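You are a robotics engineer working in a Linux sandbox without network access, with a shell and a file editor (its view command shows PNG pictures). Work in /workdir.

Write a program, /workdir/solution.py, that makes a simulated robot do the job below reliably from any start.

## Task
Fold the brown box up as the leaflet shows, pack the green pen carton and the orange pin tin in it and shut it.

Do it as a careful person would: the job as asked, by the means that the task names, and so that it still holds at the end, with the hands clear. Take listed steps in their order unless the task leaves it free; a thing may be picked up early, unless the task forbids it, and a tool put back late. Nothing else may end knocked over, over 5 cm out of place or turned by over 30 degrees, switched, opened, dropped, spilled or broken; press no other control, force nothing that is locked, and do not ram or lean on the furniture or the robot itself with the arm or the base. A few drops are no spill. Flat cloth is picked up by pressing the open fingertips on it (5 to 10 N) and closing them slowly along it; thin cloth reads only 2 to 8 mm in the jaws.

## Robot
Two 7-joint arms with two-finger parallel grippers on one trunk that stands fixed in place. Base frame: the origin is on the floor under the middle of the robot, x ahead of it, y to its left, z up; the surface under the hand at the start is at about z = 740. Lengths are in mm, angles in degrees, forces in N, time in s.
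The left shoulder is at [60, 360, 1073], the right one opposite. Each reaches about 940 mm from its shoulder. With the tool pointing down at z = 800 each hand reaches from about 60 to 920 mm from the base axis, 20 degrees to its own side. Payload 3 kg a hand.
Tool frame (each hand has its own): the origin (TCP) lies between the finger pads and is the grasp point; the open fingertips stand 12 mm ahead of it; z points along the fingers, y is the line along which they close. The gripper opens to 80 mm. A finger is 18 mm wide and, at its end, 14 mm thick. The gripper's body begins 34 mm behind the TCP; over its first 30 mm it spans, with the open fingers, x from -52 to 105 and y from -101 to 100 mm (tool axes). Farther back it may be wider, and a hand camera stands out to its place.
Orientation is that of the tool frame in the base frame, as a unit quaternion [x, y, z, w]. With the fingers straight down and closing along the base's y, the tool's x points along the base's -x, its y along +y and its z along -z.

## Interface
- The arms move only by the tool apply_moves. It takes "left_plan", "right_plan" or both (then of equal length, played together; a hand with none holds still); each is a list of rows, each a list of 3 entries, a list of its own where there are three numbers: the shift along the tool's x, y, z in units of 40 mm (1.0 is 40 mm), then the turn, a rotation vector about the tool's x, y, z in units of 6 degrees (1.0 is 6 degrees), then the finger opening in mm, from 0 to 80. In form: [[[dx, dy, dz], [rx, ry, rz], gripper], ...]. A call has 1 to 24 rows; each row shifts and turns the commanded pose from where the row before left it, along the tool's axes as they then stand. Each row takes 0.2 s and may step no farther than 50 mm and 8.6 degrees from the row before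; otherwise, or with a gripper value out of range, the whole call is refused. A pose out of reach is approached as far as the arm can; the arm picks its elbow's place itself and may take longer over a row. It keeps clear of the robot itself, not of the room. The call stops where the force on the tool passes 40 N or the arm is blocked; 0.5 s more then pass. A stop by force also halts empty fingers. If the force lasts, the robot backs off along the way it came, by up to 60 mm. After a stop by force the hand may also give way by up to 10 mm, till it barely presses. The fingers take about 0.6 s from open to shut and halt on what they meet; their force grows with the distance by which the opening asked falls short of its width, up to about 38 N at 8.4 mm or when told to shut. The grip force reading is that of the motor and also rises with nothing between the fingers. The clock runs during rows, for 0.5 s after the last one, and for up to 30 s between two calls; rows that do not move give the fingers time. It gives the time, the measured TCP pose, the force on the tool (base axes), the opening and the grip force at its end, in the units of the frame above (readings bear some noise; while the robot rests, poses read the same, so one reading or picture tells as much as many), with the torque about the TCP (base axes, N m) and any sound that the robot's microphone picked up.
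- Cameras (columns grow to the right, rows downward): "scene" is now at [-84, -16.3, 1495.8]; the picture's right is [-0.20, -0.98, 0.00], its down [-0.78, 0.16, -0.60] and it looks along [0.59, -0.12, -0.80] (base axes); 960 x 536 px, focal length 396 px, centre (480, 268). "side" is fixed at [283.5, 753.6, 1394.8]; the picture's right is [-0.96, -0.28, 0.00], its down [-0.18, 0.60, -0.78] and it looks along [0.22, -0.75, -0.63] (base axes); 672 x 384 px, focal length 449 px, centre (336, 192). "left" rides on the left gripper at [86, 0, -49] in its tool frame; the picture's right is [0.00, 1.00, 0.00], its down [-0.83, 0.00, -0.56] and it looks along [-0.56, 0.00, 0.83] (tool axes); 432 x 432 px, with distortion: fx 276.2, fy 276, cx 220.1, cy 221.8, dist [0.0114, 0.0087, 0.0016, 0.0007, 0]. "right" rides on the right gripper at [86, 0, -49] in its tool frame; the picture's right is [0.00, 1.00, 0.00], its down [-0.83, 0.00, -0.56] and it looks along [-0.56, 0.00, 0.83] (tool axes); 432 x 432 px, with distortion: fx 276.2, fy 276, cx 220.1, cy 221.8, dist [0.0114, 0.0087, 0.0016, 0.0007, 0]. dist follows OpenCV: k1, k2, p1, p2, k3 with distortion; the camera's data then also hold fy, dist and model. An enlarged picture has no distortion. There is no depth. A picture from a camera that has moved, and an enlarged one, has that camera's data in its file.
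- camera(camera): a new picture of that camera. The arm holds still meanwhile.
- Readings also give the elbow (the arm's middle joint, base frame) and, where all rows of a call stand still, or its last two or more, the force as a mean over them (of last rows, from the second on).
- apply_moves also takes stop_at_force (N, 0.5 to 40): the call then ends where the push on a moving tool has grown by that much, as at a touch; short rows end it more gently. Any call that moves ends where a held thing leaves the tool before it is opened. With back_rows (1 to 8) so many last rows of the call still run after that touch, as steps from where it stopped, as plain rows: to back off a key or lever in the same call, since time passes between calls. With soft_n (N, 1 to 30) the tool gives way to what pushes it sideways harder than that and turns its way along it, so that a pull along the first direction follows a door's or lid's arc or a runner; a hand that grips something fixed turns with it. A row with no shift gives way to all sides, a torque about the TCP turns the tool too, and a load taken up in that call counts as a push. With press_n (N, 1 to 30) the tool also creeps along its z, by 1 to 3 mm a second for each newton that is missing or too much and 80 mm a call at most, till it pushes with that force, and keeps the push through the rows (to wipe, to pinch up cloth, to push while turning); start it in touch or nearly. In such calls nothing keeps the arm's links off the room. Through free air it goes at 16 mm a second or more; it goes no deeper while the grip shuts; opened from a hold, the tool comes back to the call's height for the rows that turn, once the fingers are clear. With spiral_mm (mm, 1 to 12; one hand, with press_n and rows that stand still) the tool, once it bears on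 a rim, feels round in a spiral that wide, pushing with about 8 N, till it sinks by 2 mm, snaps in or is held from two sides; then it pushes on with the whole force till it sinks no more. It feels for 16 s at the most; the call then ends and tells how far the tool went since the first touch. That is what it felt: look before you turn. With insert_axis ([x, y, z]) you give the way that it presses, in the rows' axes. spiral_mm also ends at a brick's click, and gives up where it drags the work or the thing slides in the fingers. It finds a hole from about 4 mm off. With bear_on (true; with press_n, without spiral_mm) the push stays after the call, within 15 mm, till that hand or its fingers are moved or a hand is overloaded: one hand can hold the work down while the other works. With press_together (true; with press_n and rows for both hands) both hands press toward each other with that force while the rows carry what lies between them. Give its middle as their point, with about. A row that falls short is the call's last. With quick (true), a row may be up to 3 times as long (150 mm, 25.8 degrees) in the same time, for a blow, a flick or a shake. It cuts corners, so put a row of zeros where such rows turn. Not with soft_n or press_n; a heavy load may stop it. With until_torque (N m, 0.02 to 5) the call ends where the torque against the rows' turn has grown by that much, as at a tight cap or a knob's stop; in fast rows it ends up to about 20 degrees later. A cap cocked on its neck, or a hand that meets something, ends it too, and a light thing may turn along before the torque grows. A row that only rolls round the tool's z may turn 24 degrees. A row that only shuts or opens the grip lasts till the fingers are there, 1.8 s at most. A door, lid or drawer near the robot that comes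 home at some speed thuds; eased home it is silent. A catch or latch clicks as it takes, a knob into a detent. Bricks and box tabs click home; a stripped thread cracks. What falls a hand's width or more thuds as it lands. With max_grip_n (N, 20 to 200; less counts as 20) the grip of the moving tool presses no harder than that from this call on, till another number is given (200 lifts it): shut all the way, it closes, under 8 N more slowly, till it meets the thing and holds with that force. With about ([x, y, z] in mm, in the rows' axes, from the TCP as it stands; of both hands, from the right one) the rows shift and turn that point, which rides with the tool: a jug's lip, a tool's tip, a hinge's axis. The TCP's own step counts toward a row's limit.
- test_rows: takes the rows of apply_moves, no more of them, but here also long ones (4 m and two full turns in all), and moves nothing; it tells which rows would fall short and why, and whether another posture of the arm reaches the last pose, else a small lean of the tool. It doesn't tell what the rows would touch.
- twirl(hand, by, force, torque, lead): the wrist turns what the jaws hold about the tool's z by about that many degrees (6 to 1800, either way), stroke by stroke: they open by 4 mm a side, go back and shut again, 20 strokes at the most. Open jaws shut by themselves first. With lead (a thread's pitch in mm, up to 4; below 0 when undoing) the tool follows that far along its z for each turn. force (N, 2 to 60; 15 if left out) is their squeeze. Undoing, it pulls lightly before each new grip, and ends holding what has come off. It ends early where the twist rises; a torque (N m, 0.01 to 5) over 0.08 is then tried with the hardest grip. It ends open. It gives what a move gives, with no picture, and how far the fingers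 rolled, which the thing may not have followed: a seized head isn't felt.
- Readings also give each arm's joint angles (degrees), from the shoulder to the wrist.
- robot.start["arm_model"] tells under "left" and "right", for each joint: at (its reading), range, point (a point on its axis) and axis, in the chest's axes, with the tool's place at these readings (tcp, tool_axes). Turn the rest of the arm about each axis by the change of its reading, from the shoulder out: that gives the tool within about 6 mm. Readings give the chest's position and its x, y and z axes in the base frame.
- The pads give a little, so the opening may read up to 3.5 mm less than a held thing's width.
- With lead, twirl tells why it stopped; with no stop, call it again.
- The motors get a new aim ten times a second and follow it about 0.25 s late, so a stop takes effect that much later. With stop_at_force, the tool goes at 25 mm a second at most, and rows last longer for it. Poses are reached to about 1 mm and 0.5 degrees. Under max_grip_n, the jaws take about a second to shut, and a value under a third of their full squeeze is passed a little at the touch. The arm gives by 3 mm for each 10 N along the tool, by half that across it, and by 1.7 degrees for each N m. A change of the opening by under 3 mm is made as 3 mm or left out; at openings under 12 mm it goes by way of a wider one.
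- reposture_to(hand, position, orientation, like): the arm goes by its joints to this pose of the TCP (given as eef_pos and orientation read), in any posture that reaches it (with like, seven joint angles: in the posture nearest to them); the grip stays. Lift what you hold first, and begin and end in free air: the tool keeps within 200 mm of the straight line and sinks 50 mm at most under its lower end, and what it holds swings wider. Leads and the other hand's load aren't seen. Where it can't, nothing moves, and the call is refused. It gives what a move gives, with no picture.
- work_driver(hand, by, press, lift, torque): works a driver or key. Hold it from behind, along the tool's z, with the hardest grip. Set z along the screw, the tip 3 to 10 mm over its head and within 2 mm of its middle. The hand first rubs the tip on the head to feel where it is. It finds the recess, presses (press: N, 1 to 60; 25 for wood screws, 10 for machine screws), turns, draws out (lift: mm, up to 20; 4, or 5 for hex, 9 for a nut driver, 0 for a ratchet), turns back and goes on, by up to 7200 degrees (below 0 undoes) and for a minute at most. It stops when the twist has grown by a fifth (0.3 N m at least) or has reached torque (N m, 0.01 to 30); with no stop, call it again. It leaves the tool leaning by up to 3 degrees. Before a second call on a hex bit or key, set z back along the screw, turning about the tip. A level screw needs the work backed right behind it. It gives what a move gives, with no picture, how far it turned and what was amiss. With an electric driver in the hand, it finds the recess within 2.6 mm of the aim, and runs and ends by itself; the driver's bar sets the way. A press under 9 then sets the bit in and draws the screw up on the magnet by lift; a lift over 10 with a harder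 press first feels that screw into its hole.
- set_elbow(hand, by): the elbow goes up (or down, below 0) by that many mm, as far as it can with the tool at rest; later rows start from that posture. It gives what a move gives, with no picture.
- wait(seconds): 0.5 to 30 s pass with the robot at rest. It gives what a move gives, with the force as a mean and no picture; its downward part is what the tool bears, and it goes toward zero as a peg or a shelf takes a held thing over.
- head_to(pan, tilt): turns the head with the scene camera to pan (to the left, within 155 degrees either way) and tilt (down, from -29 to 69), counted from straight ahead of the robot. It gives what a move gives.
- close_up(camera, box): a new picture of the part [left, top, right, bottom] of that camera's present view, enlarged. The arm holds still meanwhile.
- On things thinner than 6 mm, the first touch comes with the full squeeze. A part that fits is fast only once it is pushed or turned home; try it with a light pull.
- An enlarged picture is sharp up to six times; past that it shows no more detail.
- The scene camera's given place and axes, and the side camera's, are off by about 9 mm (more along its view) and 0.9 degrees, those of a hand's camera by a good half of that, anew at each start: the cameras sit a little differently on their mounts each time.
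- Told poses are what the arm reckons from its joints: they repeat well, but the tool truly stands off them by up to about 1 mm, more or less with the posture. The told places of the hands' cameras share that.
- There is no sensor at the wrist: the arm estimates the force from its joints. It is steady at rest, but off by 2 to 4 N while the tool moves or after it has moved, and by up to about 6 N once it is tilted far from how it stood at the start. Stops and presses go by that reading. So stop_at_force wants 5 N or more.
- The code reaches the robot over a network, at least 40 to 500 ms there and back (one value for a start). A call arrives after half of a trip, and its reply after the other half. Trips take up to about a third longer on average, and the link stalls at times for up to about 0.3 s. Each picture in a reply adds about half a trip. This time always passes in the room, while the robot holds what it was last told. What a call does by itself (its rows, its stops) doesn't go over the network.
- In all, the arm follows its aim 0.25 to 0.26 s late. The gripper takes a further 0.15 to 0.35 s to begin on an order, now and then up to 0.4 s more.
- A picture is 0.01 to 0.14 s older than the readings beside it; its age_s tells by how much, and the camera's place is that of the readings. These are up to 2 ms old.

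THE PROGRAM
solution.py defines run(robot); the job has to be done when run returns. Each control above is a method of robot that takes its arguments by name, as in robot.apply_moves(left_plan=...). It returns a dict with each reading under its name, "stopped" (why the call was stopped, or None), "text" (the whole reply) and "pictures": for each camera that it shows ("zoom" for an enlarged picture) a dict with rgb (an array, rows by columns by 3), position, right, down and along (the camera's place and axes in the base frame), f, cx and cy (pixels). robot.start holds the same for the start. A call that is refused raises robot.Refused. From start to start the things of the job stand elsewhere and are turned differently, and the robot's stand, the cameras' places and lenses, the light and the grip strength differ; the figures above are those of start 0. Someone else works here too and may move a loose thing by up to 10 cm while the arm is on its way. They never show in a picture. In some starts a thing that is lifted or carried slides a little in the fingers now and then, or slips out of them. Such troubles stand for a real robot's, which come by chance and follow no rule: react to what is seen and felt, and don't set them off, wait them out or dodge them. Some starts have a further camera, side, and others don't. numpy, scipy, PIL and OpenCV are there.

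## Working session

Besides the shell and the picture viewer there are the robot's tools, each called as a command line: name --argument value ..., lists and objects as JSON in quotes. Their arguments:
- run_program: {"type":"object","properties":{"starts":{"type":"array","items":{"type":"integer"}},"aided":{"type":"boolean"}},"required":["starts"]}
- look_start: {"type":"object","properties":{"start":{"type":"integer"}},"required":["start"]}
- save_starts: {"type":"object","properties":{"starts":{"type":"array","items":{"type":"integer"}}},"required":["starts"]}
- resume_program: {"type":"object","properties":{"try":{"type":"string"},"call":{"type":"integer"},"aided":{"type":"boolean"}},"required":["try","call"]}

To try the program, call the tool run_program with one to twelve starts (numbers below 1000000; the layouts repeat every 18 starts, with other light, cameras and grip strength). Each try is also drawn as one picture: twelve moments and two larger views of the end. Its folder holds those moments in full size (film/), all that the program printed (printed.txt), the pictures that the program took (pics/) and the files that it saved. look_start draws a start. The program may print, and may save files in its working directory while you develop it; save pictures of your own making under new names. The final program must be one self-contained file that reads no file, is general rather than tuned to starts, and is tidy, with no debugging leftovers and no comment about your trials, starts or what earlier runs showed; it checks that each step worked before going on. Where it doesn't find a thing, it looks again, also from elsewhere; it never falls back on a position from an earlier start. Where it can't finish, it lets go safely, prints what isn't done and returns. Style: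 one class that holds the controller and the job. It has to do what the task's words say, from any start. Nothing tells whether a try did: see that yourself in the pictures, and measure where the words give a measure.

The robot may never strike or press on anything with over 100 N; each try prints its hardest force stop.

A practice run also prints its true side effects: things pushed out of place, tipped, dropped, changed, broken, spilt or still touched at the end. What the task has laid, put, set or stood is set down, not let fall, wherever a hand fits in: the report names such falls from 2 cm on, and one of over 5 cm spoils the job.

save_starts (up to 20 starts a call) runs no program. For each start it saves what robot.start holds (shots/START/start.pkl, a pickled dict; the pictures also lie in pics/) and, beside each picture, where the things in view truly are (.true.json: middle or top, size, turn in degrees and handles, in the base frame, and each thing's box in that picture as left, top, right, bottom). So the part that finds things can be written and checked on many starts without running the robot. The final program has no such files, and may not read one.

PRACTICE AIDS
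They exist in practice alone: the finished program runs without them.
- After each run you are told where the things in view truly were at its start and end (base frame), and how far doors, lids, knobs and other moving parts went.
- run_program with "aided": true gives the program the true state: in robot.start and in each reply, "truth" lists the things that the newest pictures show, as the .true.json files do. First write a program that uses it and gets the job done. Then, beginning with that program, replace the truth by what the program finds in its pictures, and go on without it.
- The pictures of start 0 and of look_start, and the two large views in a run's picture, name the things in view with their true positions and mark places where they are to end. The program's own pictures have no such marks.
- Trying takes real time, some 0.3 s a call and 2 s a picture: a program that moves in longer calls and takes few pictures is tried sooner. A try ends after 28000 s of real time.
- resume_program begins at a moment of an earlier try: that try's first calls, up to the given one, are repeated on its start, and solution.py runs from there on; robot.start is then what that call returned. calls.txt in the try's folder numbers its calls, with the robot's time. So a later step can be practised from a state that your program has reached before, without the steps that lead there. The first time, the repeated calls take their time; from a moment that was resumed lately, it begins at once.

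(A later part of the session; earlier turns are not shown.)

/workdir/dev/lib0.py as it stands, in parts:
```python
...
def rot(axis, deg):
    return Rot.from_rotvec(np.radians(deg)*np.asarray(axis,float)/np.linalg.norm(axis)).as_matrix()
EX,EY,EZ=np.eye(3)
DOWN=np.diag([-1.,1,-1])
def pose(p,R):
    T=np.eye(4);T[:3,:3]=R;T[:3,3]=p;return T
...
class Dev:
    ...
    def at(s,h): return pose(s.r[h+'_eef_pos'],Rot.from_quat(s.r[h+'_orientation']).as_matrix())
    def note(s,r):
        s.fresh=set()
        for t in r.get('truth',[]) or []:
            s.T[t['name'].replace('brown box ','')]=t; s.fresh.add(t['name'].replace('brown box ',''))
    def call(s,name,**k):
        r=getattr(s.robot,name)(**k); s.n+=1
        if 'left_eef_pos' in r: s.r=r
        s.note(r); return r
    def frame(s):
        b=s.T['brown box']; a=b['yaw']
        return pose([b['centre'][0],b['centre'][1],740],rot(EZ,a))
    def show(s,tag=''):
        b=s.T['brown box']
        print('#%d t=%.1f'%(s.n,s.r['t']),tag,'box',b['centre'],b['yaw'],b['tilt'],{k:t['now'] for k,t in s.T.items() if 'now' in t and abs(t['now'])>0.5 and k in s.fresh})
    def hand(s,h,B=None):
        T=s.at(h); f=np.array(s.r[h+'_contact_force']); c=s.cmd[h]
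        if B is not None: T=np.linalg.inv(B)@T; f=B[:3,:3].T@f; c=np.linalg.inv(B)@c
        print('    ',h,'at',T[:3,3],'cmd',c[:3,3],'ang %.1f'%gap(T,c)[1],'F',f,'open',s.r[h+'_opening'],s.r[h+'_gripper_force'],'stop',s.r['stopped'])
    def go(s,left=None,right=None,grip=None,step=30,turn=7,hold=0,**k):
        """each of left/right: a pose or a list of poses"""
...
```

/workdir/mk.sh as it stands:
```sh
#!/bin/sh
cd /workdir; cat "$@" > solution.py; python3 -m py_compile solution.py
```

run_program --starts '[16]' --aided true

```text
start 16: the program ran to its end; ended at 31 s after 23 calls; force stops 0; side effects: sbox back is still touched; picture: runs/004_start16/film.png
truly, at the start (base frame, mm): brown box middle [478.0, 103.0, 741.0], turned -8.0 degrees; green pen carton middle [551.0, -151.0, 749.0], turned -4.0 degrees; brown box inside top [478.0, 105.0, 743.0], turned -8.0 degrees; orange pin tin middle [674.0, -100.0, 749.0], turned 89.0 degrees; brown box back wall middle [494.0, 211.0, 741.0], turned to -0.0 degrees (shut 90.0, open 0.0); brown box right back ear middle [611.0, 192.0, 741.0], turned to 0.0 degrees (shut 90.0, open 0.0); brown box right side middle [596.0, 86.0, 741.0], turned to 0.0 degrees (shut 90.0, open 0.0); brown box lid middle [509.0, 314.0, 741.0], turned to 0.0 degrees (shut 90.0, open 0.0); brown box right lid wing middle [617.0, 302.0, 741.0], turned to 0.0 degrees (shut 90.0, open 0.0); brown box left back ear middle [376.0, 227.0, 741.0], turned to 0.0 degrees (shut 90.0, open 0.0); brown box left side middle [360.0, 121.0, 741.0], turned to 0.0 degrees (shut 90.0, open 0.0); brown box left lid wing middle [403.0, 334.0, 741.0], turned to 0.0 degrees (shut 90.0, open 0.0); box leaflet middle [845.0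, 168.0, 873.0], turned -94.0 degrees; brown box front wall middle [462.0, -5.0, 741.0], turned to -0.0 degrees (shut 90.0, open 0.0); brown box right front ear middle [580.0, -20.0, 741.0], turned to -0.0 degrees (shut 90.0, open 0.0); brown box lid flap middle [524.0, 413.0, 741.0], turned to 0.0 degrees (shut 90.0, open 0.0)
truly, at the end (base frame, mm): brown box middle [482.0, 104.0, 741.0], turned -8.0 degrees; green pen carton middle [551.0, -151.0, 749.0], turned -4.0 degrees; brown box inside top [482.0, 105.0, 743.0], turned -8.0 degrees; orange pin tin middle [674.0, -100.0, 749.0], turned 89.0 degrees; brown box back wall middle [496.0, 212.0, 741.0], turned to 0.0 degrees (shut 90.0, open 0.0); brown box lid middle [511.0, 315.0, 741.0], turned to -0.0 degrees (shut 90.0, open 0.0); brown box left side middle [363.0, 120.0, 742.0], turned to 0.1 degrees (shut 90.0, open 0.0); brown box left back ear middle [378.0, 227.0, 742.0], turned to 0.0 degrees (shut 90.0, open 0.0); brown box left front ear middle [349.0, 13.0, 742.0], turned to 0.0 degrees (shut 90.0, open 0.0); brown box right back ear middle [614.0, 194.0, 742.0], turned to 0.0 degrees (shut 90.0, open 0.0); brown box left lid wing middle [404.0, 333.0, 741.0], turned to 0.0 degrees (shut 90.0, open 0.0); brown box right lid wing middle [618.0, 304.0, 742.0], turned to 0.0 degrees (shut 90.0, open 0.0); brown box right side middle [600.0, 88.0, 742.0], turned to 0.0 degrees (shut 90.0, open 0.0); brown box lid flap middle [524.0, 414.0, 741.0], turned to -0.0 degrees (shut 90.0, open 0.0); brown box front wall middle [467.0, -4.0, 742.0], turned to -0.0 degrees (shut 90.0, open 0.0); brown box wall top middle [462.0, -35.0, 742.0], turned to -0.0 degrees (shut 90.0, open 0.0)
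truly, parts that move: brown box back wall turns from 90 (shut) to 0 (open) degrees: -0 at the start, -0 to -0 on the way, 0 at the end; brown box right back ear turns from 90 (shut) to 0 (open) degrees: 0 at the start, 0 to 0 on the way, 0 at the end; brown box right side turns from 90 (shut) to 0 (open) degrees: 0 at the start, 0 to 0 on the way, 0 at the end; brown box lid turns from 90 (shut) to 0 (open) degrees: 0 at the start, 0 to 0.1 on the way, -0 at the end; brown box right lid wing turns from 90 (shut) to 0 (open) degrees: 0 at the start, 0 to 0 on the way, 0 at the end; brown box left back ear turns from 90 (shut) to 0 (open) degrees: 0 at the start, 0 to 0 on the way, 0 at the end; brown box left side turns from 90 (shut) to 0 (open) degrees: 0 at the start, 0 to 0.1 on the way, 0.1 at the end; brown box left lid wing turns from 90 (shut) to 0 (open) degrees: 0 at the start, 0 to 0 on the way, 0 at the end
d; the commanded pose now lies on the row's line, as far along as the tool got
     right at [-163.9  -40.1   12.7] cmd [-163.   -40.    12.2] ang 0.2 F [-3.7 -2.5  2.4] open 0.0 29.5 stop None
     right at [-161.3  -39.6   12.7] cmd [-161.   -40.    12.2] ang 0.3 F [-4.5 -2.7  2. ] open 0.0 30.3 stop None
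     right at [-160.8  -39.9   12.7] cmd [-160.   -40.    12.2] ang 0.2 F [-5.  -3.   2.1] open 0.0 29.4 stop None
     right at [-159.2  -40.4   12.6] cmd [-159.   -40.    12.2] ang 0.2 F [-4.9 -1.2  1.7] open 0.0 29.6 stop None
     right at [-158.5  -40.    12.7] cmd [-158.   -40.    12.2] ang 0.3 F [-5.7 -2.5  2.3] open 0.0 29.8 stop None
     right at [-156.9  -39.8   12.7] cmd [-157.   -40.    12.2] ang 0.3 F [-4.3 -3.3  2.8] open 0.0 29.7 stop None
#10 t=13.3  box [481.0, 104.0, 741.0] -8.0 0 {}
#11 t=13.3  box [481.0, 104.0, 741.0] -8.0 0 {}
     right at [-156.2  -40.3   14.9] cmd [-157.1  -40.    14.9] ang 0.3 F [-1.1 -0.9 -2.4] open 0.0 30.1 stop None
#12 t=14.4 3 box [481.0, 104.0, 741.0] -8.0 0 {}
     right at [-156.5  -40.2   17.5] cmd [-156.9  -40.    17.6] ang 0.3 F [-0.4 -1.3 -2.7] open 0.0 29.8 stop None
#13 t=15.3 6 box [481.0, 104.0, 741.0] -8.0 0 {}
     right at [-156.3  -40.1   21.4] cmd [-156.4  -40.    21.2] ang 0.3 F [-0.2 -1.4 -2.6] open 0.0 30.0 stop None
#14 t=16.3 10 box [481.0, 104.0, 741.0] -8.0 0 {}
     right at [-155.4  -40.    25.6] cmd [-155.4  -40.    25.6] ang 0.3 F [-0.8 -0.5 -3. ] open 0.0 30.1 stop None
#15 t=17.6 15 box [481.0, 104.0, 741.0] -8.0 0 {}
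     right at [-153.2  -39.3   30.4] cmd [-154.1  -40.    29.9] ang 0.3 F [-2.3 -0.1 -2.6] open 0.0 30.0 stop None
#16 t=18.8 20 box [481.0, 104.0, 741.0] -8.0 0 {}
     right at [-149.2  -39.8   37.7] cmd [-150.3  -40.    38.1] ang 0.3 F [-2.7  0.1 -2.6] open 0.0 29.5 stop None
#17 t=20.3 30 box [481.0, 104.0, 741.0] -8.0 0 {}
     right at [-145.2  -39.5   45.4] cmd [-145.1  -40.    45.4] ang 0.3 F [-2.3 -1.6 -3.7] open 0.0 29.6 stop None
#18 t=21.9 40 box [481.0, 104.0, 741.0] -8.0 0 {}
     right at [-138.   -39.7   51.8] cmd [-138.7  -40.    51.8] ang 0.3 F [-1.9 -0.9 -2.9] open 0.0 30.1 stop None
#19 t=23.4 50 box [481.0, 104.0, 741.0] -8.0 0 {}
     right at [-131.1  -39.6   56.8] cmd [-131.3  -40.    57. ] ang 0.3 F [-1.6 -0.2 -2.8] open 0.0 29.8 stop None
#20 t=25.3 60 box [481.0, 104.0, 741.0] -8.0 0 {}
#21 t=27.2 free box [482.0, 104.0, 741.0] -8.0 0 {}
#22 t=30.8 free box [482.0, 104.0, 741.0] -8.0 0 {}
#23 t=30.8  box [482.0, 104.0, 741.0] -8.0 0 {}
```

```bash
cd /workdir; cat $(ls -d runs/* | tail -1)/printed.txt
```

```text
#0 t=0.0  box [478.0, 103.0, 741.0] -8.0 0 {}
     left at [ -0.1 109.2  15.1] cmd [  0.  110.    9.5] ang 0.2 F [-5.3  1.8 14.8] open 60.0 0.5 stop None
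#3 t=6.9  box [478.0, 103.0, 741.0] -8.0 0 {}
     right at [-166.1  -40.6   12.7] cmd [-166.1  -40.6   12.7] ang 0.0 F [-0.5 -1.3  1.9] open 0.0 30.0 stop stopped in row 5 (right hand): the force on the tool changed by as much as was asked; the commanded pose now lies on the row's line, as far along as the tool got
     right at [-163.9  -40.1   12.7] cmd [-163.   -40.    12.2] ang 0.2 F [-3.7 -2.5  2.4] open 0.0 29.5 stop None
     right at [-161.3  -39.6   12.7] cmd [-161.   -40.    12.2] ang 0.3 F [-4.5 -2.7  2. ] open 0.0 30.3 stop None
     right at [-160.8  -39.9   12.7] cmd [-160.   -40.    12.2] ang 0.2 F [-5.  -3.   2.1] open 0.0 29.4 stop None
     right at [-159.2  -40.4   12.6] cmd [-159.   -40.    12.2] ang 0.2 F [-4.9 -1.2  1.7] open 0.0 29.6 stop None
     right at [-158.5  -40.    12.7] cmd [-158.   -40.    12.2] ang 0.3 F [-5.7 -2.5  2.3] open 0.0 29.8 stop None
     right at [-156.9  -39.8   12.7] cmd [-157.   -40.    12.2] ang 0.3 F [-4.3 -3.3  2.8] open 0.0 29.7 stop None
#10 t=13.3  box [481.0, 104.0, 741.0] -8.0 0 {}
#11 t=13.3  box [481.0, 104.0, 741.0] -8.0 0 {}
     right at [-156.2  -40.3   14.9] cmd [-157.1  -40.    14.9] ang 0.3 F [-1.1 -0.9 -2.4] open 0.0 30.1 stop None
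#12 t=14.4 3 box [481.0, 104.0, 741.0] -8.0 0 {}
     right at [-156.5  -40.2   17.5] cmd [-156.9  -40.    17.6] ang 0.3 F [-0.4 -1.3 -2.7] open 0.0 29.8 stop None
#13 t=15.3 6 box [481.0, 104.0, 741.0] -8.0 0 {}
     right at [-156.3  -40.1   21.4] cmd [-156.4  -40.    21.2] ang 0.3 F [-0.2 -1.4 -2.6] open 0.0 30.0 stop None
#14 t=16.3 10 box [481.0, 104.0, 741.0] -8.0 0 {}
     right at [-155.4  -40.    25.6] cmd [-155.4  -40.    25.6] ang 0.3 F [-0.8 -0.5 -3. ] open 0.0 30.1 stop None
#15 t=17.6 15 box [481.0, 104.0, 741.0] -8.0 0 {}
     right at [-153.2  -39.3   30.4] cmd [-154.1  -40.    29.9] ang 0.3 F [-2.3 -0.1 -2.6] open 0.0 30.0 stop None
#16 t=18.8 20 box [481.0, 104.0, 741.0] -8.0 0 {}
     right at [-149.2  -39.8   37.7] cmd [-150.3  -40.    38.1] ang 0.3 F [-2.7  0.1 -2.6] open 0.0 29.5 stop None
#17 t=20.3 30 box [481.0, 104.0, 741.0] -8.0 0 {}
     right at [-145.2  -39.5   45.4] cmd [-145.1  -40.    45.4] ang 0.3 F [-2.3 -1.6 -3.7] open 0.0 29.6 stop None
#18 t=21.9 40 box [481.0, 104.0, 741.0] -8.0 0 {}
     right at [-138.   -39.7   51.8] cmd [-138.7  -40.    51.8] ang 0.3 F [-1.9 -0.9 -2.9] open 0.0 30.1 stop None
#19 t=23.4 50 box [481.0, 104.0, 741.0] -8.0 0 {}
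     right at [-131.1  -39.6   56.8] cmd [-131.3  -40.    57. ] ang 0.3 F [-1.6 -0.2 -2.8] open 0.0 29.8 stop None
#20 t=25.3 60 box [481.0, 104.0, 741.0] -8.0 0 {}
#21 t=27.2 free box [482.0, 104.0, 741.0] -8.0 0 {}
#22 t=30.8 free box [482.0, 104.0, 741.0] -8.0 0 {}
#23 t=30.8  box [482.0, 104.0, 741.0] -8.0 0 {}
```

```bash
cd /workdir; cat >> dev/lib0.py <<'E'
def sweep(pivot,out,up,length,R,tip,angles,depth,preload=0):
    """poses (box frame) in which tool point `tip` (an edge of the finger) folds a panel"""
    pivot,out,up=map(lambda v:np.asarray(v,float),(pivot,out,up)); res=[]
    for i,a in enumerate(angles):
        Ri=R(a) if callable(R) else R; d=depth(a) if callable(depth) else depth; pl=preload(a) if callable(preload) else preload
        t=np.radians(a); u=out*np.cos(t)+up*np.sin(t); n=-out*np.sin(t)+up*np.cos(t)
        corner=pivot+u*(length-pl)-1.5*n; z=Ri[:,2]
        p=corner+z*d if z@n<0 else corner-u*d
        res.append(pose(p-Ri@np.asarray(tip,float),Ri))
    return res
E
cat > dev/e3.py <<'E'
def run(robot):
    s=Dev(robot); B=s.frame(); s.show()
    L=lambda p,R: B@pose(p,R)
    RL=rot(EX,-15)@rot(EZ,-90)@DOWN; RR=rot(EX,0)@rot(EY,-4)@rot(EZ,90)@DOWN
    tip=np.array([0,0,0.])
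    s.go(left=L([0,90,120],RL),right=L([-120,-30,120],RR),grip={'left':80,'right':80})
    s.go(left=L([0,70,24],RL),right=L([-120,-30,40],RR))
    s.go(left=L([0,69,9],RL),step=3); s.hand('left',B)
    tip=[0,40,12]; print(RR@tip)
    s.go(right=L(np.array([-152,-30,0])-RR@tip,RR),step=3); s.hand('right',B)
    P=lambda a:[B@T for T in sweep([-91.5,-30,1.5],-EX,EZ,55.2,RR,tip,a,lambda a:min(10,0+a/6),lambda a:max(0,2.5-a/30))]
    s.go(right=P([0]),step=1); s.hand('right',B)
    for a in (4,8,12): s.go(right=P([a]),step=2); s.hand('right',B); s.show(a)
    for top in (20,40,60,90):
        pass
    s.go(right=P([20,25,30]),step=3); s.hand('right',B); s.show(30)
    s.go(right=P([35,40,45,50,55,60]),step=3); s.hand('right',B); s.show(60)
    s.go(right=L([-130,-30,80],RR),step=10); s.show('free')
    s.call('wait',seconds=3); s.show('free')
E
./mk.sh dev/lib0.py dev/e3.py; python3 - <<'E'
exec(open('/workdir/dev/lib0.py').read())
RR=rot(EY,-4)@rot(EZ,90)@DOWN; print(RR@[0,40,12], RR@[0,-40,12])
E
```

```text
[-39.1   0.  -14.8] [40.7 -0.  -9.2]
```

run_program --starts '[1]' --aided true

```text
start 1: the program ran to its end; ended at 25 s after 12 calls; force stops 0; side effects: sbox is still touched; picture: runs/005_start1/film.png
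truly, at the start (base frame, mm): brown box middle [479.0, 23.0, 741.0], turned 1.0 degrees; green pen carton middle [638.0, -214.0, 749.0], turned 41.0 degrees; brown box inside top [479.0, 25.0, 743.0], turned 1.0 degrees; orange pin tin middle [756.0, -207.0, 749.0], turned 170.0 degrees; box leaflet middle [852.0, 182.0, 873.0], turned -82.0 degrees; brown box right back ear middle [596.0, 133.0, 741.0], turned to 0.0 degrees (shut 90.0, open 0.0); brown box inner wall middle [483.0, -148.0, 741.0], turned to -0.0 degrees (shut 90.0, open 0.0); brown box right lid wing middle [583.0, 242.0, 741.0], turned to 0.0 degrees (shut 90.0, open 0.0); brown box right side middle [599.0, 25.0, 741.0], turned to -0.0 degrees (shut 90.0, open 0.0); brown box back wall middle [477.0, 132.0, 741.0], turned to -0.0 degrees (shut 90.0, open 0.0); brown box wall top middle [482.0, -117.0, 741.0], turned to -0.0 degrees (shut 90.0, open 0.0); brown box lid middle [475.0, 236.0, 741.0], turned to 0.0 degrees (shut 90.0, open 0.0); brown box right front ear middle [601.0, -82.0, 741.0], turned to -0.0 degrees (shut 90.0, open 0.0); brown box front wall middle [482.0, -86.0, 741.0], turned to -0.0 degrees (shut 90.0, open 0.0); brown box lid flap middle [473.0, 335.0, 741.0], turned to 0.0 degrees (shut 90.0, open 0.0); brown box left front ear middle [363.0, -87.0, 741.0], turned to -0.0 degrees (shut 90.0, open 0.0)
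truly, at the end (base frame, mm): brown box middle [480.0, 23.0, 741.0], turned 1.0 degrees; green pen carton middle [638.0, -214.0, 749.0], turned 41.0 degrees; brown box inside top [480.0, 24.0, 743.0], turned 1.0 degrees; orange pin tin middle [756.0, -207.0, 749.0], turned 170.0 degrees; brown box back wall middle [478.0, 132.0, 741.0], turned to 0.1 degrees (shut 90.0, open 0.0); brown box left side middle [361.0, 20.0, 742.0], turned to 1.4 degrees (shut 90.0, open 0.0); brown box left front ear middle [364.0, -88.0, 742.0], turned to -0.0 degrees (shut 90.0, open 0.0); brown box left back ear middle [359.0, 127.0, 742.0], turned to 0.1 degrees (shut 90.0, open 0.0); brown box right back ear middle [597.0, 133.0, 742.0], turned to 0.1 degrees (shut 90.0, open 0.0); brown box right side middle [600.0, 25.0, 742.0], turned to 0.1 degrees (shut 90.0, open 0.0); brown box lid middle [476.0, 236.0, 742.0], turned to -0.1 degrees (shut 90.0, open 0.0); brown box front wall middle [483.0, -87.0, 742.0], turned to -0.0 degrees (shut 90.0, open 0.0); brown box right lid wing middle [584.0, 241.0, 742.0], turned to -0.0 degrees (shut 90.0, open 0.0); brown box left lid wing middle [368.0, 237.0, 741.0], turned to 0.0 degrees (shut 90.0, open 0.0); brown box wall top middle [483.0, -118.0, 742.0], turned to -0.0 degrees (shut 90.0, open 0.0); brown box inner wall middle [484.0, -148.0, 742.0], turned to -0.0 degrees (shut 90.0, open 0.0)
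truly, parts that move: brown box right back ear turns from 90 (shut) to 0 (open) degrees: 0 at the start, 0 to 0.1 on the way, 0.1 at the end; brown box inner wall turns from 90 (shut) to 0 (open) degrees: -0 at the start, -0 to -0 on the way, -0 at the end; brown box right lid wing turns from 90 (shut) to 0 (open) degrees: 0 at the start, 0 to 0 on the way, -0 at the end; brown box right side turns from 90 (shut) to 0 (open) degrees: -0 at the start, -0 to 0.1 on the way, 0.1 at the end; brown box back wall turns from 90 (shut) to 0 (open) degrees: -0 at the start, -0 to 0.1 on the way, 0.1 at the end; brown box wall top turns from 90 (shut) to 0 (open) degrees: -0 at the start, -0 to -0 on the way, -0 at the end; brown box lid turns from 90 (shut) to 0 (open) degrees: 0 at the start, -0.1 to 0 on the way, -0.1 at the end; brown box right front ear turns from 90 (shut) to 0 (open) degrees: -0 at the start, -0 to -0 on the way, -0 at the end
#0 t=0.0  box [479.0, 23.0, 741.0] 1.0 0 {}
     left at [ 0.2 68.5 16.7] cmd [ 0. 69.  9.] ang 0.1 F [-5.9  2.9 20.8] open 80.1 0.1 stop None
[-39.1   0.  -14.8]
     right at [-113.2  -30.8   13.7] cmd [-112.9  -30.    14.8] ang 0.4 F [ 1.3 -0.2  0. ] open 80.1 0.2 stop None
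     right at [-105.8  -30.4   14.1] cmd [-105.1  -30.    14.8] ang 0.2 F [-0.1  0.3  1.1] open 80.1 0.1 stop None
     right at [-106.   -30.8   17. ] cmd [-105.2  -30.    17.8] ang 0.3 F [1.  0.5 0.5] open 80.1 0.1 stop None
#6 t=12.8 4 box [480.0, 23.0, 741.0] 1.0 0 {'left side': 2.1}
     right at [-104.6  -30.8   20.1] cmd [-105.   -30.    20.8] ang 0.3 F [0.5 0.6 0.4] open 80.1 0.1 stop None
#7 t=13.7 8 box [480.0, 23.0, 741.0] 1.0 0 {'left side': 1.5}
     right at [-104.6  -30.4   22.6] cmd [-104.5  -30.    23.8] ang 0.4 F [-0.1 -0.1  0.4] open 80.1 0.0 stop None
#8 t=14.7 12 box [480.0, 23.0, 741.0] 1.0 0 {'left side': 1.5}
     right at [-99.5 -30.3  36.4] cmd [-99.3 -30.   36.8] ang 0.4 F [ 0.1 -0.7 -1.4] open 80.1 0.1 stop None
#9 t=16.6 30 box [480.0, 23.0, 741.0] 1.0 0 {'left side': 1.5}
     right at [-80.6 -30.6  51.9] cmd [-80.4 -30.   52.9] ang 0.4 F [1.  1.2 0.4] open 80.1 0.2 stop None
#10 t=19.9 60 box [480.0, 23.0, 741.0] 1.0 0 {'left side': 1.5}
#11 t=21.7 free box [480.0, 23.0, 741.0] 1.0 0 {'left side': 1.5}
#12 t=25.2 free box [480.0, 23.0, 741.0] 1.0 0 {'left side': 1.4}
```

```bash
cd /workdir; cat > dev/e3.py <<'E'
def run(robot):
    s=Dev(robot); B=s.frame(); s.show()
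    L=lambda p,R: B@pose(p,R)
    RL=rot(EX,-15)@rot(EZ,-90)@DOWN; RR=rot(EY,-10)@rot(EZ,90)@DOWN
    s.go(left=L([0,90,120],RL),right=L([-120,-30,120],RR),grip={'left':80,'right':80})
    s.go(left=L([0,70,24],RL),right=L([-120,-30,40],RR))
    s.go(left=L([0,69,7],RL),step=3); s.hand('left',B)
    tip=[0,40,12]
    s.go(right=L(np.array([-153,-30,-6])-RR@tip,RR),step=3); s.hand('right',B)
    for x in(-148,-146,-145,-144,-143,-142):
        s.go(right=L(np.array([x,-30,-6])-RR@tip,RR),step=3); print(x,end=''); s.hand('right',B)
    s.show()
    P=lambda a:[B@T for T in sweep([-91.5,-30,1.5],-EX,EZ,55.2,RR,tip,a,lambda a:min(10,6+a/6),lambda a:max(0,3.5-a/15))]
    for a in (4,8,12): s.go(right=P([a]),step=2); s.hand('right',B); s.show(a)
    s.go(right=P([20,25,30]),step=3); s.hand('right',B); s.show(30)
    s.go(right=P([35,40,45,50,55,60]),step=3); s.hand('right',B); s.show(60)
    for top in (60,90,110,130):
        if top>60: s.go(right=P(list(range(60,top+1,10))),step=5); s.hand('right',B); s.show(top)
        s.go(right=P(list(range(top,59,-10))),step=6); s.show('back at 60')
        s.go(right=L(np.array([-150,-30,30])-RR@tip,RR),step=5); s.show('free')
        s.call('wait',seconds=5); s.show('free')
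E
./mk.sh dev/lib0.py dev/e3.py
```

```text
(no output)
```

run_program --starts '[1]' --aided true

```text
start 1: the program ran to its end; ended at 72 s after 30 calls; force stops 0; side effects: sbox is still touched; picture: runs/006_start1/film.png
truly, at the start (base frame, mm): brown box middle [479.0, 23.0, 741.0], turned 1.0 degrees; green pen carton middle [638.0, -214.0, 749.0], turned 41.0 degrees; brown box inside top [479.0, 25.0, 743.0], turned 1.0 degrees; orange pin tin middle [756.0, -207.0, 749.0], turned 170.0 degrees; box leaflet middle [852.0, 182.0, 873.0], turned -82.0 degrees; brown box right back ear middle [596.0, 133.0, 741.0], turned to 0.0 degrees (shut 90.0, open 0.0); brown box inner wall middle [483.0, -148.0, 741.0], turned to -0.0 degrees (shut 90.0, open 0.0); brown box right lid wing middle [583.0, 242.0, 741.0], turned to 0.0 degrees (shut 90.0, open 0.0); brown box right side middle [599.0, 25.0, 741.0], turned to -0.0 degrees (shut 90.0, open 0.0); brown box back wall middle [477.0, 132.0, 741.0], turned to -0.0 degrees (shut 90.0, open 0.0); brown box wall top middle [482.0, -117.0, 741.0], turned to -0.0 degrees (shut 90.0, open 0.0); brown box lid middle [475.0, 236.0, 741.0], turned to 0.0 degrees (shut 90.0, open 0.0); brown box right front ear middle [601.0, -82.0, 741.0], turned to -0.0 degrees (shut 90.0, open 0.0); brown box front wall middle [482.0, -86.0, 741.0], turned to -0.0 degrees (shut 90.0, open 0.0); brown box lid flap middle [473.0, 335.0, 741.0], turned to 0.0 degrees (shut 90.0, open 0.0); brown box left front ear middle [363.0, -87.0, 741.0], turned to -0.0 degrees (shut 90.0, open 0.0)
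truly, at the end (base frame, mm): brown box middle [482.0, 23.0, 741.0], turned 1.0 degrees; green pen carton middle [638.0, -214.0, 749.0], turned 41.0 degrees; brown box inside top [482.0, 24.0, 743.0], turned 1.0 degrees; orange pin tin middle [756.0, -207.0, 749.0], turned 170.0 degrees; brown box back wall middle [479.0, 132.0, 741.0], turned to 0.1 degrees (shut 90.0, open 0.0); brown box left side middle [363.0, 20.0, 742.0], turned to 0.1 degrees (shut 90.0, open 0.0); brown box left front ear middle [365.0, -88.0, 742.0], turned to 0.7 degrees (shut 90.0, open 0.0); brown box left back ear middle [360.0, 127.0, 742.0], turned to 1.4 degrees (shut 90.0, open 0.0); brown box right back ear middle [598.0, 133.0, 742.0], turned to 0.2 degrees (shut 90.0, open 0.0); brown box right side middle [601.0, 25.0, 742.0], turned to 0.5 degrees (shut 90.0, open 0.0); brown box lid middle [477.0, 236.0, 742.0], turned to -0.1 degrees (shut 90.0, open 0.0); brown box front wall middle [484.0, -87.0, 742.0], turned to -0.0 degrees (shut 90.0, open 0.0); brown box left lid wing middle [369.0, 237.0, 742.0], turned to -0.0 degrees (shut 90.0, open 0.0); brown box right lid wing middle [585.0, 242.0, 742.0], turned to 0.1 degrees (shut 90.0, open 0.0); brown box wall top middle [485.0, -118.0, 742.0], turned to -0.0 degrees (shut 90.0, open 0.0); brown box right front ear middle [603.0, -82.0, 742.0], turned to -0.0 degrees (shut 90.0, open 0.0)
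truly, parts that move: brown box right back ear turns from 90 (shut) to 0 (open) degrees: 0 at the start, 0 to 0.2 on the way, 0.2 at the end; brown box inner wall turns from 90 (shut) to 0 (open) degrees: -0 at the start, -0 to -0 on the way, -0 at the end; brown box right lid wing turns from 90 (shut) to 0 (open) degrees: 0 at the start, 0 to 0.1 on the way, 0.1 at the end; brown box right side turns from 90 (shut) to 0 (open) degrees: -0 at the start, -0 to 0.5 on the way, 0.5 at the end; brown box back wall turns from 90 (shut) to 0 (open) degrees: -0 at the start, -0 to 0.3 on the way, 0.1 at the end; brown box wall top turns from 90 (shut) to 0 (open) degrees: -0 at the start, -0 to -0 on the way, -0 at the end; brown box lid turns from 90 (shut) to 0 (open) degrees: 0 at the start, -0.1 to 0 on the way, -0.1 at the end; brown box right front ear turns from 90 (shut) to 0 (open) degrees: -0 at the start, -0 to -0 on the way, -0 at the end
-0.4  0. ] open 80.1 0.0 stop None
#10 t=15.1  box [480.0, 23.0, 741.0] 1.0 0 {}
     right at [-110.6  -30.5   13.5] cmd [-105.   -30.    15.8] ang 0.2 F [ 1.1 -0.3  0. ] open 80.1 0.0 stop None
#11 t=16.0 4 box [480.0, 23.0, 741.0] 1.0 0 {}
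     right at [-110.6  -30.4   13.5] cmd [-104.9  -30.    18.8] ang 0.2 F [ 1.1 -0.4  0.1] open 80.1 0.0 stop None
#12 t=17.0 8 box [480.0, 23.0, 741.0] 1.0 0 {}
     right at [-110.6  -30.5   13.5] cmd [-104.5  -30.    21.8] ang 0.2 F [ 1.1 -0.3  0.1] open 80.1 0.0 stop None
#13 t=17.9 12 box [480.0, 23.0, 741.0] 1.0 0 {}
     right at [-110.6  -30.5   13.5] cmd [-99.7 -30.   36. ] ang 0.2 F [ 1.1 -0.3  0.1] open 80.1 0.0 stop None
#14 t=19.9 30 box [480.0, 23.0, 741.0] 1.0 0 {}
     right at [-110.6  -30.5   13.5] cmd [-81.4 -30.   57.5] ang 0.2 F [ 1.1 -0.3  0.1] open 80.1 0.0 stop None
#15 t=22.8 60 box [480.0, 23.0, 741.0] 1.0 0 {}
#16 t=23.6 back at 60 box [480.0, 23.0, 741.0] 1.0 0 {}
#17 t=25.5 free box [480.0, 23.0, 741.0] 1.0 0 {}
#18 t=31.1 free box [480.0, 23.0, 741.0] 1.0 0 {}
     right at [-110.5  -30.3   13.4] cmd [-55.7 -30.   65.5] ang 0.2 F [ 0.3 -0.2  0.2] open 80.1 0.1 stop None
#19 t=33.2 90 box [480.0, 23.0, 741.0] 1.0 0 {}
#20 t=35.2 back at 60 box [480.0, 23.0, 741.0] 1.0 0 {}
#21 t=37.2 free box [480.0, 22.0, 742.0] 1.0 0 {'left front ear': 0.6, 'left side': -0.7, 'left back ear': 0.9}
#22 t=42.7 free box [480.0, 22.0, 741.0] 1.0 0 {'left front ear': 0.7, 'left side': -0.7, 'left back ear': 1.1}
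     right at [-110.8  -30.2   13.2] cmd [-40.1 -30.   63.3] ang 0.1 F [ 1.1 -0.1  1.1] open 80.1 0.1 stop None
#23 t=46.1 110 box [481.0, 23.0, 741.0] 1.0 0 {'left front ear': 0.7, 'left back ear': 1.2}
#24 t=48.9 back at 60 box [481.0, 23.0, 741.0] 1.0 0 {'left front ear': 0.7, 'left back ear': 1.2}
#25 t=50.8 free box [481.0, 23.0, 742.0] 1.0 0 {'left front ear': 0.7, 'left side': -5.0, 'left back ear': 1.3}
#26 t=56.4 free box [481.0, 22.0, 742.0] 1.0 0 {'left front ear': 0.7, 'left side': -5.0, 'left back ear': 1.3}
     right at [-110.6  -30.3   13.4] cmd [-26.3 -30.   55.9] ang 0.1 F [-0.1  0.2  0. ] open 80.1 0.1 stop None
#27 t=60.5 130 box [482.0, 23.0, 741.0] 1.0 0 {'left front ear': 0.7, 'left back ear': 1.5}
#28 t=64.1 back at 60 box [482.0, 23.0, 741.0] 1.0 0 {'left front ear': 0.7, 'left back ear': 1.5}
#29 t=66.0 free box [482.0, 23.0, 741.0] 1.0 0 {'left front ear': 0.7, 'left back ear': 1.5}
#30 t=71.6 free box [482.0, 23.0, 741.0] 1.0 0 {'left front ear': 0.7, 'left back ear': 1.4}
```

```bash
cd /workdir; python3 - <<'E'
p='dev/lib0.py'; t=open(p).read()
t=t.replace("""        s.note(r); return r
""","""        s.note(r)
        if name in('apply_moves','reposture_to','set_elbow'):
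            x=[l for l in r['text'].split('\\n') if not l.startswith(('t:','left_','right_','chest','head ','left joints','right joints','stopped in row'))]
            if x: print('  !#%d'%s.n,' | '.join(x)[:300])
        return r
""")
t=t.replace("'stop',s.r['stopped'])","(s.r['stopped'] or '')[:60])")
open(p,'w').write(t)
E
sed -i 's/rot(EX,-15)/rot(EX,-25)/; s/L(\[0,90,120\],RL)/L([0,130,120],RL)/; s/L(\[0,70,24\],RL)/L([0,113,24],RL)/; s/L(\[0,69,7\],RL)/L([0,110,7],RL)/; s/-30/-10/g; s/for x in(-148,-146,-145,-144,-143,-142)/for x in(-146,-144,-142)/' dev/e3.py; ./mk.sh dev/lib0.py dev/e3.py
```

```text
(no output)
```

run_program --starts '[1]' --aided true

```text
start 1: the program ran to its end; ended at 71 s after 27 calls; force stops 0; side effects: sbox back is still touched; picture: runs/007_start1/film.png
truly, at the start (base frame, mm): brown box middle [479.0, 23.0, 741.0], turned 1.0 degrees; green pen carton middle [638.0, -214.0, 749.0], turned 41.0 degrees; brown box inside top [479.0, 25.0, 743.0], turned 1.0 degrees; orange pin tin middle [756.0, -207.0, 749.0], turned 170.0 degrees; box leaflet middle [852.0, 182.0, 873.0], turned -82.0 degrees; brown box right back ear middle [596.0, 133.0, 741.0], turned to 0.0 degrees (shut 90.0, open 0.0); brown box inner wall middle [483.0, -148.0, 741.0], turned to -0.0 degrees (shut 90.0, open 0.0); brown box right lid wing middle [583.0, 242.0, 741.0], turned to 0.0 degrees (shut 90.0, open 0.0); brown box right side middle [599.0, 25.0, 741.0], turned to -0.0 degrees (shut 90.0, open 0.0); brown box back wall middle [477.0, 132.0, 741.0], turned to -0.0 degrees (shut 90.0, open 0.0); brown box wall top middle [482.0, -117.0, 741.0], turned to -0.0 degrees (shut 90.0, open 0.0); brown box lid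 middle [475.0, 236.0, 741.0], turned to 0.0 degrees (shut 90.0, open 0.0); brown box right front ear middle [601.0, -82.0, 741.0], turned to -0.0 degrees (shut 90.0, open 0.0); brown box front wall middle [482.0, -86.0, 741.0], turned to -0.0 degrees (shut 90.0, open 0.0); brown box lid flap middle [473.0, 335.0, 741.0], turned to 0.0 degrees (shut 90.0, open 0.0); brown box left front ear middle [363.0, -87.0, 741.0], turned to -0.0 degrees (shut 90.0, open 0.0)
truly, at the end (base frame, mm): brown box middle [482.0, 22.0, 741.0], turned 2.0 degrees; green pen carton middle [638.0, -214.0, 749.0], turned 41.0 degrees; brown box inside top [481.0, 24.0, 743.0], turned 2.0 degrees; orange pin tin middle [756.0, -207.0, 749.0], turned 170.0 degrees; brown box back wall middle [478.0, 131.0, 741.0], turned to -0.0 degrees (shut 90.0, open 0.0); brown box left side middle [365.0, 19.0, 753.0], turned to 25.0 degrees (shut 90.0, open 0.0); brown box lid middle [475.0, 235.0, 742.0], turned to 0.4 degrees (shut 90.0, open 0.0); brown box left front ear middle [368.0, -89.0, 753.0], turned to -0.0 degrees (shut 90.0, open 0.0); brown box left back ear middle [362.0, 126.0, 754.0], turned to 1.3 degrees (shut 90.0, open 0.0); brown box right back ear middle [597.0, 133.0, 742.0], turned to 1.2 degrees (shut 90.0, open 0.0); brown box right lid wing middle [583.0, 242.0, 742.0], turned to 0.0 degrees (shut 90.0, open 0.0); brown box left lid wing middle [367.0, 235.0, 742.0], turned to 0.0 degrees (shut 90.0, open 0.0); brown box front wall middle [485.0, -87.0, 742.0], turned to -0.0 degrees (shut 90.0, open 0.0); brown box right side middle [601.0, 26.0, 742.0], turned to 0.0 degrees (shut 90.0, open 0.0); brown box wall top middle [486.0, -118.0, 742.0], turned to -0.0 degrees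 (shut 90.0, open 0.0); brown box lid flap middle [472.0, 335.0, 743.0], turned to -0.0 degrees (shut 90.0, open 0.0)
truly, parts that move: brown box right back ear turns from 90 (shut) to 0 (open) degrees: 0 at the start, 0 to 4.5 on the way, 1.2 at the end; brown box inner wall turns from 90 (shut) to 0 (open) degrees: -0 at the start, -0 to -0 on the way, -0 at the end; brown box right lid wing turns from 90 (shut) to 0 (open) degrees: 0 at the start, 0 to 0 on the way, 0 at the end; brown box right side turns from 90 (shut) to 0 (open) degrees: -0 at the start, -0 to -0 on the way, 0 at the end; brown box back wall turns from 90 (shut) to 0 (open) degrees: -0 at the start, -0 to 4.7 on the way, -0 at the end; brown box wall top turns from 90 (shut) to 0 (open) degrees: -0 at the start, -0 to -0 on the way, -0 at the end; brown box lid turns from 90 (shut) to 0 (open) degrees: 0 at the start, 0 to 0.4 on the way, 0.4 at the end; brown box right front ear turns from 90 (shut) to 0 (open) degrees: -0 at the start, -0 to -0 on the way, -0 at the end
.1, 'back wall': 2.2, 'left side': 5.3, 'left back ear': 1.8}
     right at [-102.9  -10.5   34.8] cmd [-99.7 -10.   36. ] ang 0.4 F [-8.   0.  -3.4] open 80.1 0.2 
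#11 t=17.0 30 box [481.0, 22.0, 748.0] 2.0 5 {'right back ear': 4.5, 'back wall': 4.7, 'left side': 15.8, 'left back ear': 3.7}
     right at [-82.7 -11.   57.5] cmd [-81.4 -10.   57.5] ang 0.4 F [-3.8 -1.2  1.3] open 80.1 0.1 
#12 t=19.9 60 box [482.0, 22.0, 742.0] 2.0 0 {'right back ear': 1.3, 'left side': 54.3, 'left back ear': 1.4}
#13 t=20.7 back at 60 box [482.0, 22.0, 742.0] 2.0 0 {'right back ear': 1.3, 'left side': 54.6, 'left back ear': 1.4}
#14 t=22.6 free box [482.0, 22.0, 741.0] 2.0 0 {'right back ear': 1.3, 'left side': 25.1, 'left back ear': 1.3}
#15 t=28.2 free box [482.0, 22.0, 741.0] 2.0 0 {'right back ear': 1.2, 'left side': 25.1, 'left back ear': 1.3}
     right at [-56.2 -10.2  65. ] cmd [-55.7 -10.   65.5] ang 0.3 F [ 1.1 -1.1 -0.3] open 80.1 0.0 
#16 t=31.3 90 box [482.0, 22.0, 741.0] 2.0 0 {'right back ear': 1.2, 'left side': 25.1, 'left back ear': 1.3}
#17 t=33.3 back at 60 box [482.0, 22.0, 741.0] 2.0 0 {'right back ear': 1.2, 'left side': 25.1, 'left back ear': 1.3}
#18 t=35.2 free box [482.0, 22.0, 741.0] 2.0 0 {'right back ear': 1.2, 'left side': 25.1, 'left back ear': 1.3}
#19 t=40.8 free box [482.0, 22.0, 741.0] 2.0 0 {'right back ear': 1.2, 'left side': 25.1, 'left back ear': 1.3}
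     right at [-40.5 -10.4  63.1] cmd [-40.1 -10.   63.3] ang 0.3 F [0.7 0.3 0.6] open 80.1 0.1 
#20 t=44.8 110 box [482.0, 22.0, 741.0] 2.0 0 {'right back ear': 1.2, 'left side': 25.1, 'left back ear': 1.3}
#21 t=47.5 back at 60 box [482.0, 22.0, 741.0] 2.0 0 {'right back ear': 1.2, 'left side': 25.1, 'left back ear': 1.3}
#22 t=49.5 free box [482.0, 22.0, 741.0] 2.0 0 {'right back ear': 1.2, 'left side': 25.1, 'left back ear': 1.3}
#23 t=55.0 free box [482.0, 22.0, 741.0] 2.0 0 {'right back ear': 1.2, 'left side': 25.1, 'left back ear': 1.3}
     right at [-27.1 -10.1  55.7] cmd [-26.3 -10.   55.9] ang 0.3 F [ 0.9  0.2 -0.6] open 80.1 0.1 
#24 t=59.8 130 box [482.0, 22.0, 741.0] 2.0 0 {'right back ear': 1.2, 'left side': 25.0, 'left back ear': 1.3}
#25 t=63.4 back at 60 box [482.0, 22.0, 741.0] 2.0 0 {'right back ear': 1.2, 'left side': 25.0, 'left back ear': 1.3}
#26 t=65.3 free box [482.0, 22.0, 741.0] 2.0 0 {'right back ear': 1.2, 'left side': 25.0, 'left back ear': 1.3}
#27 t=70.9 free box [482.0, 22.0, 741.0] 2.0 0 {'right back ear': 1.2, 'left side': 25.0, 'left back ear': 1.3}
```

```bash
cd /workdir; cat > dev/e4.py <<'E'
def run(robot):
    s=Dev(robot); B=s.frame(); s.show()
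    s.cmd['left']=pose([0,0,-9],np.eye(3))@s.cmd['left']
    L=lambda p,R: B@pose(p,R)
    RR=rot(EY,-10)@rot(EZ,90)@DOWN
    tip=[0,40,12]
    ang=lambda:s.T['left side']['now']
    P=lambda a:[B@T for T in sweep([-91.5,-10,1.5],-EX,EZ,55.2,RR,tip,a,12,0)]
    for top in (40,75,90,110,130,150,165):
        a0=int(ang())
        s.go(right=P(list(range(a0,top,8))+[top]),step=8); a=ang(); f=B[:3,:3].T@s.r['right_contact_force']; tl=s.T['brown box']['tilt']
        s.go(right=P(list(range(top,max(20,top//2-15),-8))),step=8); b=ang()
        s.go(right=pose([-8,0,0],np.eye(3))@s.cmd['right'])
        s.call('wait',seconds=8); print(top,'reached',a,f,tl,'then',b,ang())
    s.go(right=L([-60,-10,150],RR))
    s.go(right=L([0,-260,100],rot(EZ,90)@DOWN),grip={'right':0})
    for ax,a in [(EX,0),(EX,10),(EX,20),(EX,35),(EX,-20),(EY,5),(EY,10),(EY,20),(EY,28),(EY,-20)]:
        R=rot(ax,a)@rot(EZ,90)@DOWN
        s.go(right=L([-20,-260,28],R))
        s.go(right=L([-20,-260,2],R),stop_at_force=5,step=3); T=s.at('right'); print(ax,a,'z',round(T[2,3]-740,1),'down in tool',np.round(-T[2,:3]*100),s.r['right_contact_force'][2])
        s.go(right=L([-20,-260,28],R))
E
./mk.sh dev/lib0.py dev/e4.py
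```

```text
(no output)
```

resume_program --try "007_start1" --call 15 --aided true

```text
start 1: the program ran to its end; ended at 170 s after 60 calls; force stops 1, the hardest at 40 N; side effects: none; picture: runs/008_start1/film.png
truly, at the start (base frame, mm): brown box middle [479.0, 23.0, 741.0], turned 1.0 degrees; green pen carton middle [638.0, -214.0, 749.0], turned 41.0 degrees; brown box inside top [479.0, 25.0, 743.0], turned 1.0 degrees; orange pin tin middle [756.0, -207.0, 749.0], turned 170.0 degrees; box leaflet middle [852.0, 182.0, 873.0], turned -82.0 degrees; brown box right back ear middle [596.0, 133.0, 741.0], turned to 0.0 degrees (shut 90.0, open 0.0); brown box inner wall middle [483.0, -148.0, 741.0], turned to -0.0 degrees (shut 90.0, open 0.0); brown box right lid wing middle [583.0, 242.0, 741.0], turned to 0.0 degrees (shut 90.0, open 0.0); brown box right side middle [599.0, 25.0, 741.0], turned to -0.0 degrees (shut 90.0, open 0.0); brown box back wall middle [477.0, 132.0, 741.0], turned to -0.0 degrees (shut 90.0, open 0.0); brown box wall top middle [482.0, -117.0, 741.0], turned to -0.0 degrees (shut 90.0, open 0.0); brown box lid middle [475.0, 236.0, 741.0], turned to 0.0 degrees (shut 90.0, open 0.0); brown box right front ear middle [601.0, -82.0, 741.0], turned to -0.0 degrees (shut 90.0, open 0.0); brown box front wall middle [482.0, -86.0, 741.0], turned to -0.0 degrees (shut 90.0, open 0.0); brown box lid flap middle [473.0, 335.0, 741.0], turned to 0.0 degrees (shut 90.0, open 0.0); brown box left front ear middle [363.0, -87.0, 741.0], turned to -0.0 degrees (shut 90.0, open 0.0)
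truly, at the end (base frame, mm): brown box middle [484.0, 22.0, 741.0], turned 2.0 degrees; green pen carton middle [642.0, -214.0, 749.0], turned 41.0 degrees; brown box inside top [484.0, 23.0, 743.0], turned 2.0 degrees; orange pin tin middle [756.0, -207.0, 749.0], turned 170.0 degrees; brown box back wall middle [481.0, 131.0, 741.0], turned to -0.0 degrees (shut 90.0, open 0.0); brown box inner wall middle [489.0, -149.0, 742.0], turned to -0.0 degrees (shut 90.0, open 0.0); brown box lid middle [478.0, 235.0, 741.0], turned to 0.0 degrees (shut 90.0, open 0.0); brown box left back ear middle [371.0, 123.0, 766.0], turned to -28.6 degrees (shut 90.0, open 0.0); brown box right back ear middle [600.0, 133.0, 742.0], turned to 1.1 degrees (shut 90.0, open 0.0); brown box wall top middle [488.0, -118.0, 742.0], turned to -0.0 degrees (shut 90.0, open 0.0); brown box left side middle [388.0, 19.0, 769.0], turned to 80.3 degrees (shut 90.0, open 0.0); brown box left lid wing middle [370.0, 235.0, 742.0], turned to 0.1 degrees (shut 90.0, open 0.0); brown box right lid wing middle [586.0, 242.0, 742.0], turned to 0.0 degrees (shut 90.0, open 0.0); brown box front wall middle [487.0, -87.0, 742.0], turned to 0.0 degrees (shut 90.0, open 0.0); brown box right side middle [603.0, 25.0, 742.0], turned to 0.1 degrees (shut 90.0, open 0.0); brown box left front ear middle [387.0, -88.0, 768.0], turned to -9.1 degrees (shut 90.0, open 0.0)
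truly, parts that move: brown box right back ear turns from 90 (shut) to 0 (open) degrees: 0 at the start, 0 to 4.5 on the way, 1.1 at the end; brown box inner wall turns from 90 (shut) to 0 (open) degrees: -0 at the start, -0 to -0 on the way, -0 at the end; brown box right lid wing turns from 90 (shut) to 0 (open) degrees: 0 at the start, 0 to 0 on the way, 0 at the end; brown box right side turns from 90 (shut) to 0 (open) degrees: -0 at the start, -0 to 0.1 on the way, 0.1 at the end; brown box back wall turns from 90 (shut) to 0 (open) degrees: -0 at the start, -0 to 4.7 on the way, -0 at the end; brown box wall top turns from 90 (shut) to 0 (open) degrees: -0 at the start, -0 to -0 on the way, -0 at the end; brown box lid turns from 90 (shut) to 0 (open) degrees: 0 at the start, 0 to 0.4 on the way, 0 at the end; brown box right front ear turns from 90 (shut) to 0 (open) degrees: -0 at the start, -0 to -0 on the way, -0 at the end
#0 t=28.2  box [482.0, 22.0, 741.0] 2.0 0 {'left side': 25.1, 'left back ear': 1.3, 'right back ear': 1.2}
40 reached 37.9 [-2.3  1.  -0.1] 0 then 25.4 25.4
75 reached 74.2 [-2.4  0.1  0.2] 0 then 35.1 35.1
90 reached 88.5 [-3.1 -1.   1.3] 0 then 43.0 43.0
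110 reached 108.4 [-3.8  0.8  0.8] 0 then 69.2 68.9
130 reached 128.3 [-3.7 -0.1  2.3] 0 then 72.9 72.9
150 reached 141.6 [-9.9 -3.4 14.1] 0 then 73.5 73.5
165 reached 147.7 [-16.9  -6.3  30. ] 0 then 80.4 80.4
[1. 0. 0.] 0 z 12.4 down in tool [ -0.  -0. 100.] 5.1
  !#35 stops so far: 1, the hardest at 40 N
[1. 0. 0.] 10 z 13.8 down in tool [17. -0. 99.] -0.2
  !#36 stops so far: 1, the hardest at 40 N
  !#37 stops so far: 1, the hardest at 40 N
  !#38 stops so far: 1, the hardest at 40 N
[1. 0. 0.] 20 z 14.5 down in tool [34. -0. 94.] 0.4
  !#39 stops so far: 1, the hardest at 40 N
  !#40 stops so far: 1, the hardest at 40 N
  !#41 stops so far: 1, the hardest at 40 N
[1. 0. 0.] 35 z 14.9 down in tool [57. -0. 82.] 1.7
  !#42 stops so far: 1, the hardest at 40 N
  !#43 stops so far: 1, the hardest at 40 N
  !#44 stops so far: 1, the hardest at 40 N
[1. 0. 0.] -20 z 15.0 down in tool [-34.   0.  94.] 0.2
  !#45 stops so far: 1, the hardest at 40 N
  !#46 stops so far: 1, the hardest at 40 N
  !#47 stops so far: 1, the hardest at 40 N
[0. 1. 0.] 5 z 13.7 down in tool [ -0.  -9. 100.] 1.3
  !#48 stops so far: 1, the hardest at 40 N
  !#49 stops so far: 1, the hardest at 40 N
  !#50 stops so far: 1, the hardest at 40 N
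[0. 1. 0.] 10 z 14.9 down in tool [  1. -17.  99.] 0.5
  !#51 stops so far: 1, the hardest at 40 N
  !#52 stops so far: 1, the hardest at 40 N
  !#53 stops so far: 1, the hardest at 40 N
[0. 1. 0.] 20 z 17.0 down in tool [ -0. -34.  94.] 0.6
  !#54 stops so far: 1, the hardest at 40 N
  !#55 stops so far: 1, the hardest at 40 N
  !#56 stops so far: 1, the hardest at 40 N
[0. 1. 0.] 28 z 28.9 down in tool [  0. -46.  89.] -1.1
  !#57 stops so far: 1, the hardest at 40 N
  !#58 stops so far: 1, the hardest at 40 N
  !#59 stops so far: 1, the hardest at 40 N
[0. 1. 0.] -20 z 16.8 down in tool [-0. 33. 94.] 1.5
  !#60 stops so far: 1, the hardest at 40 N
```

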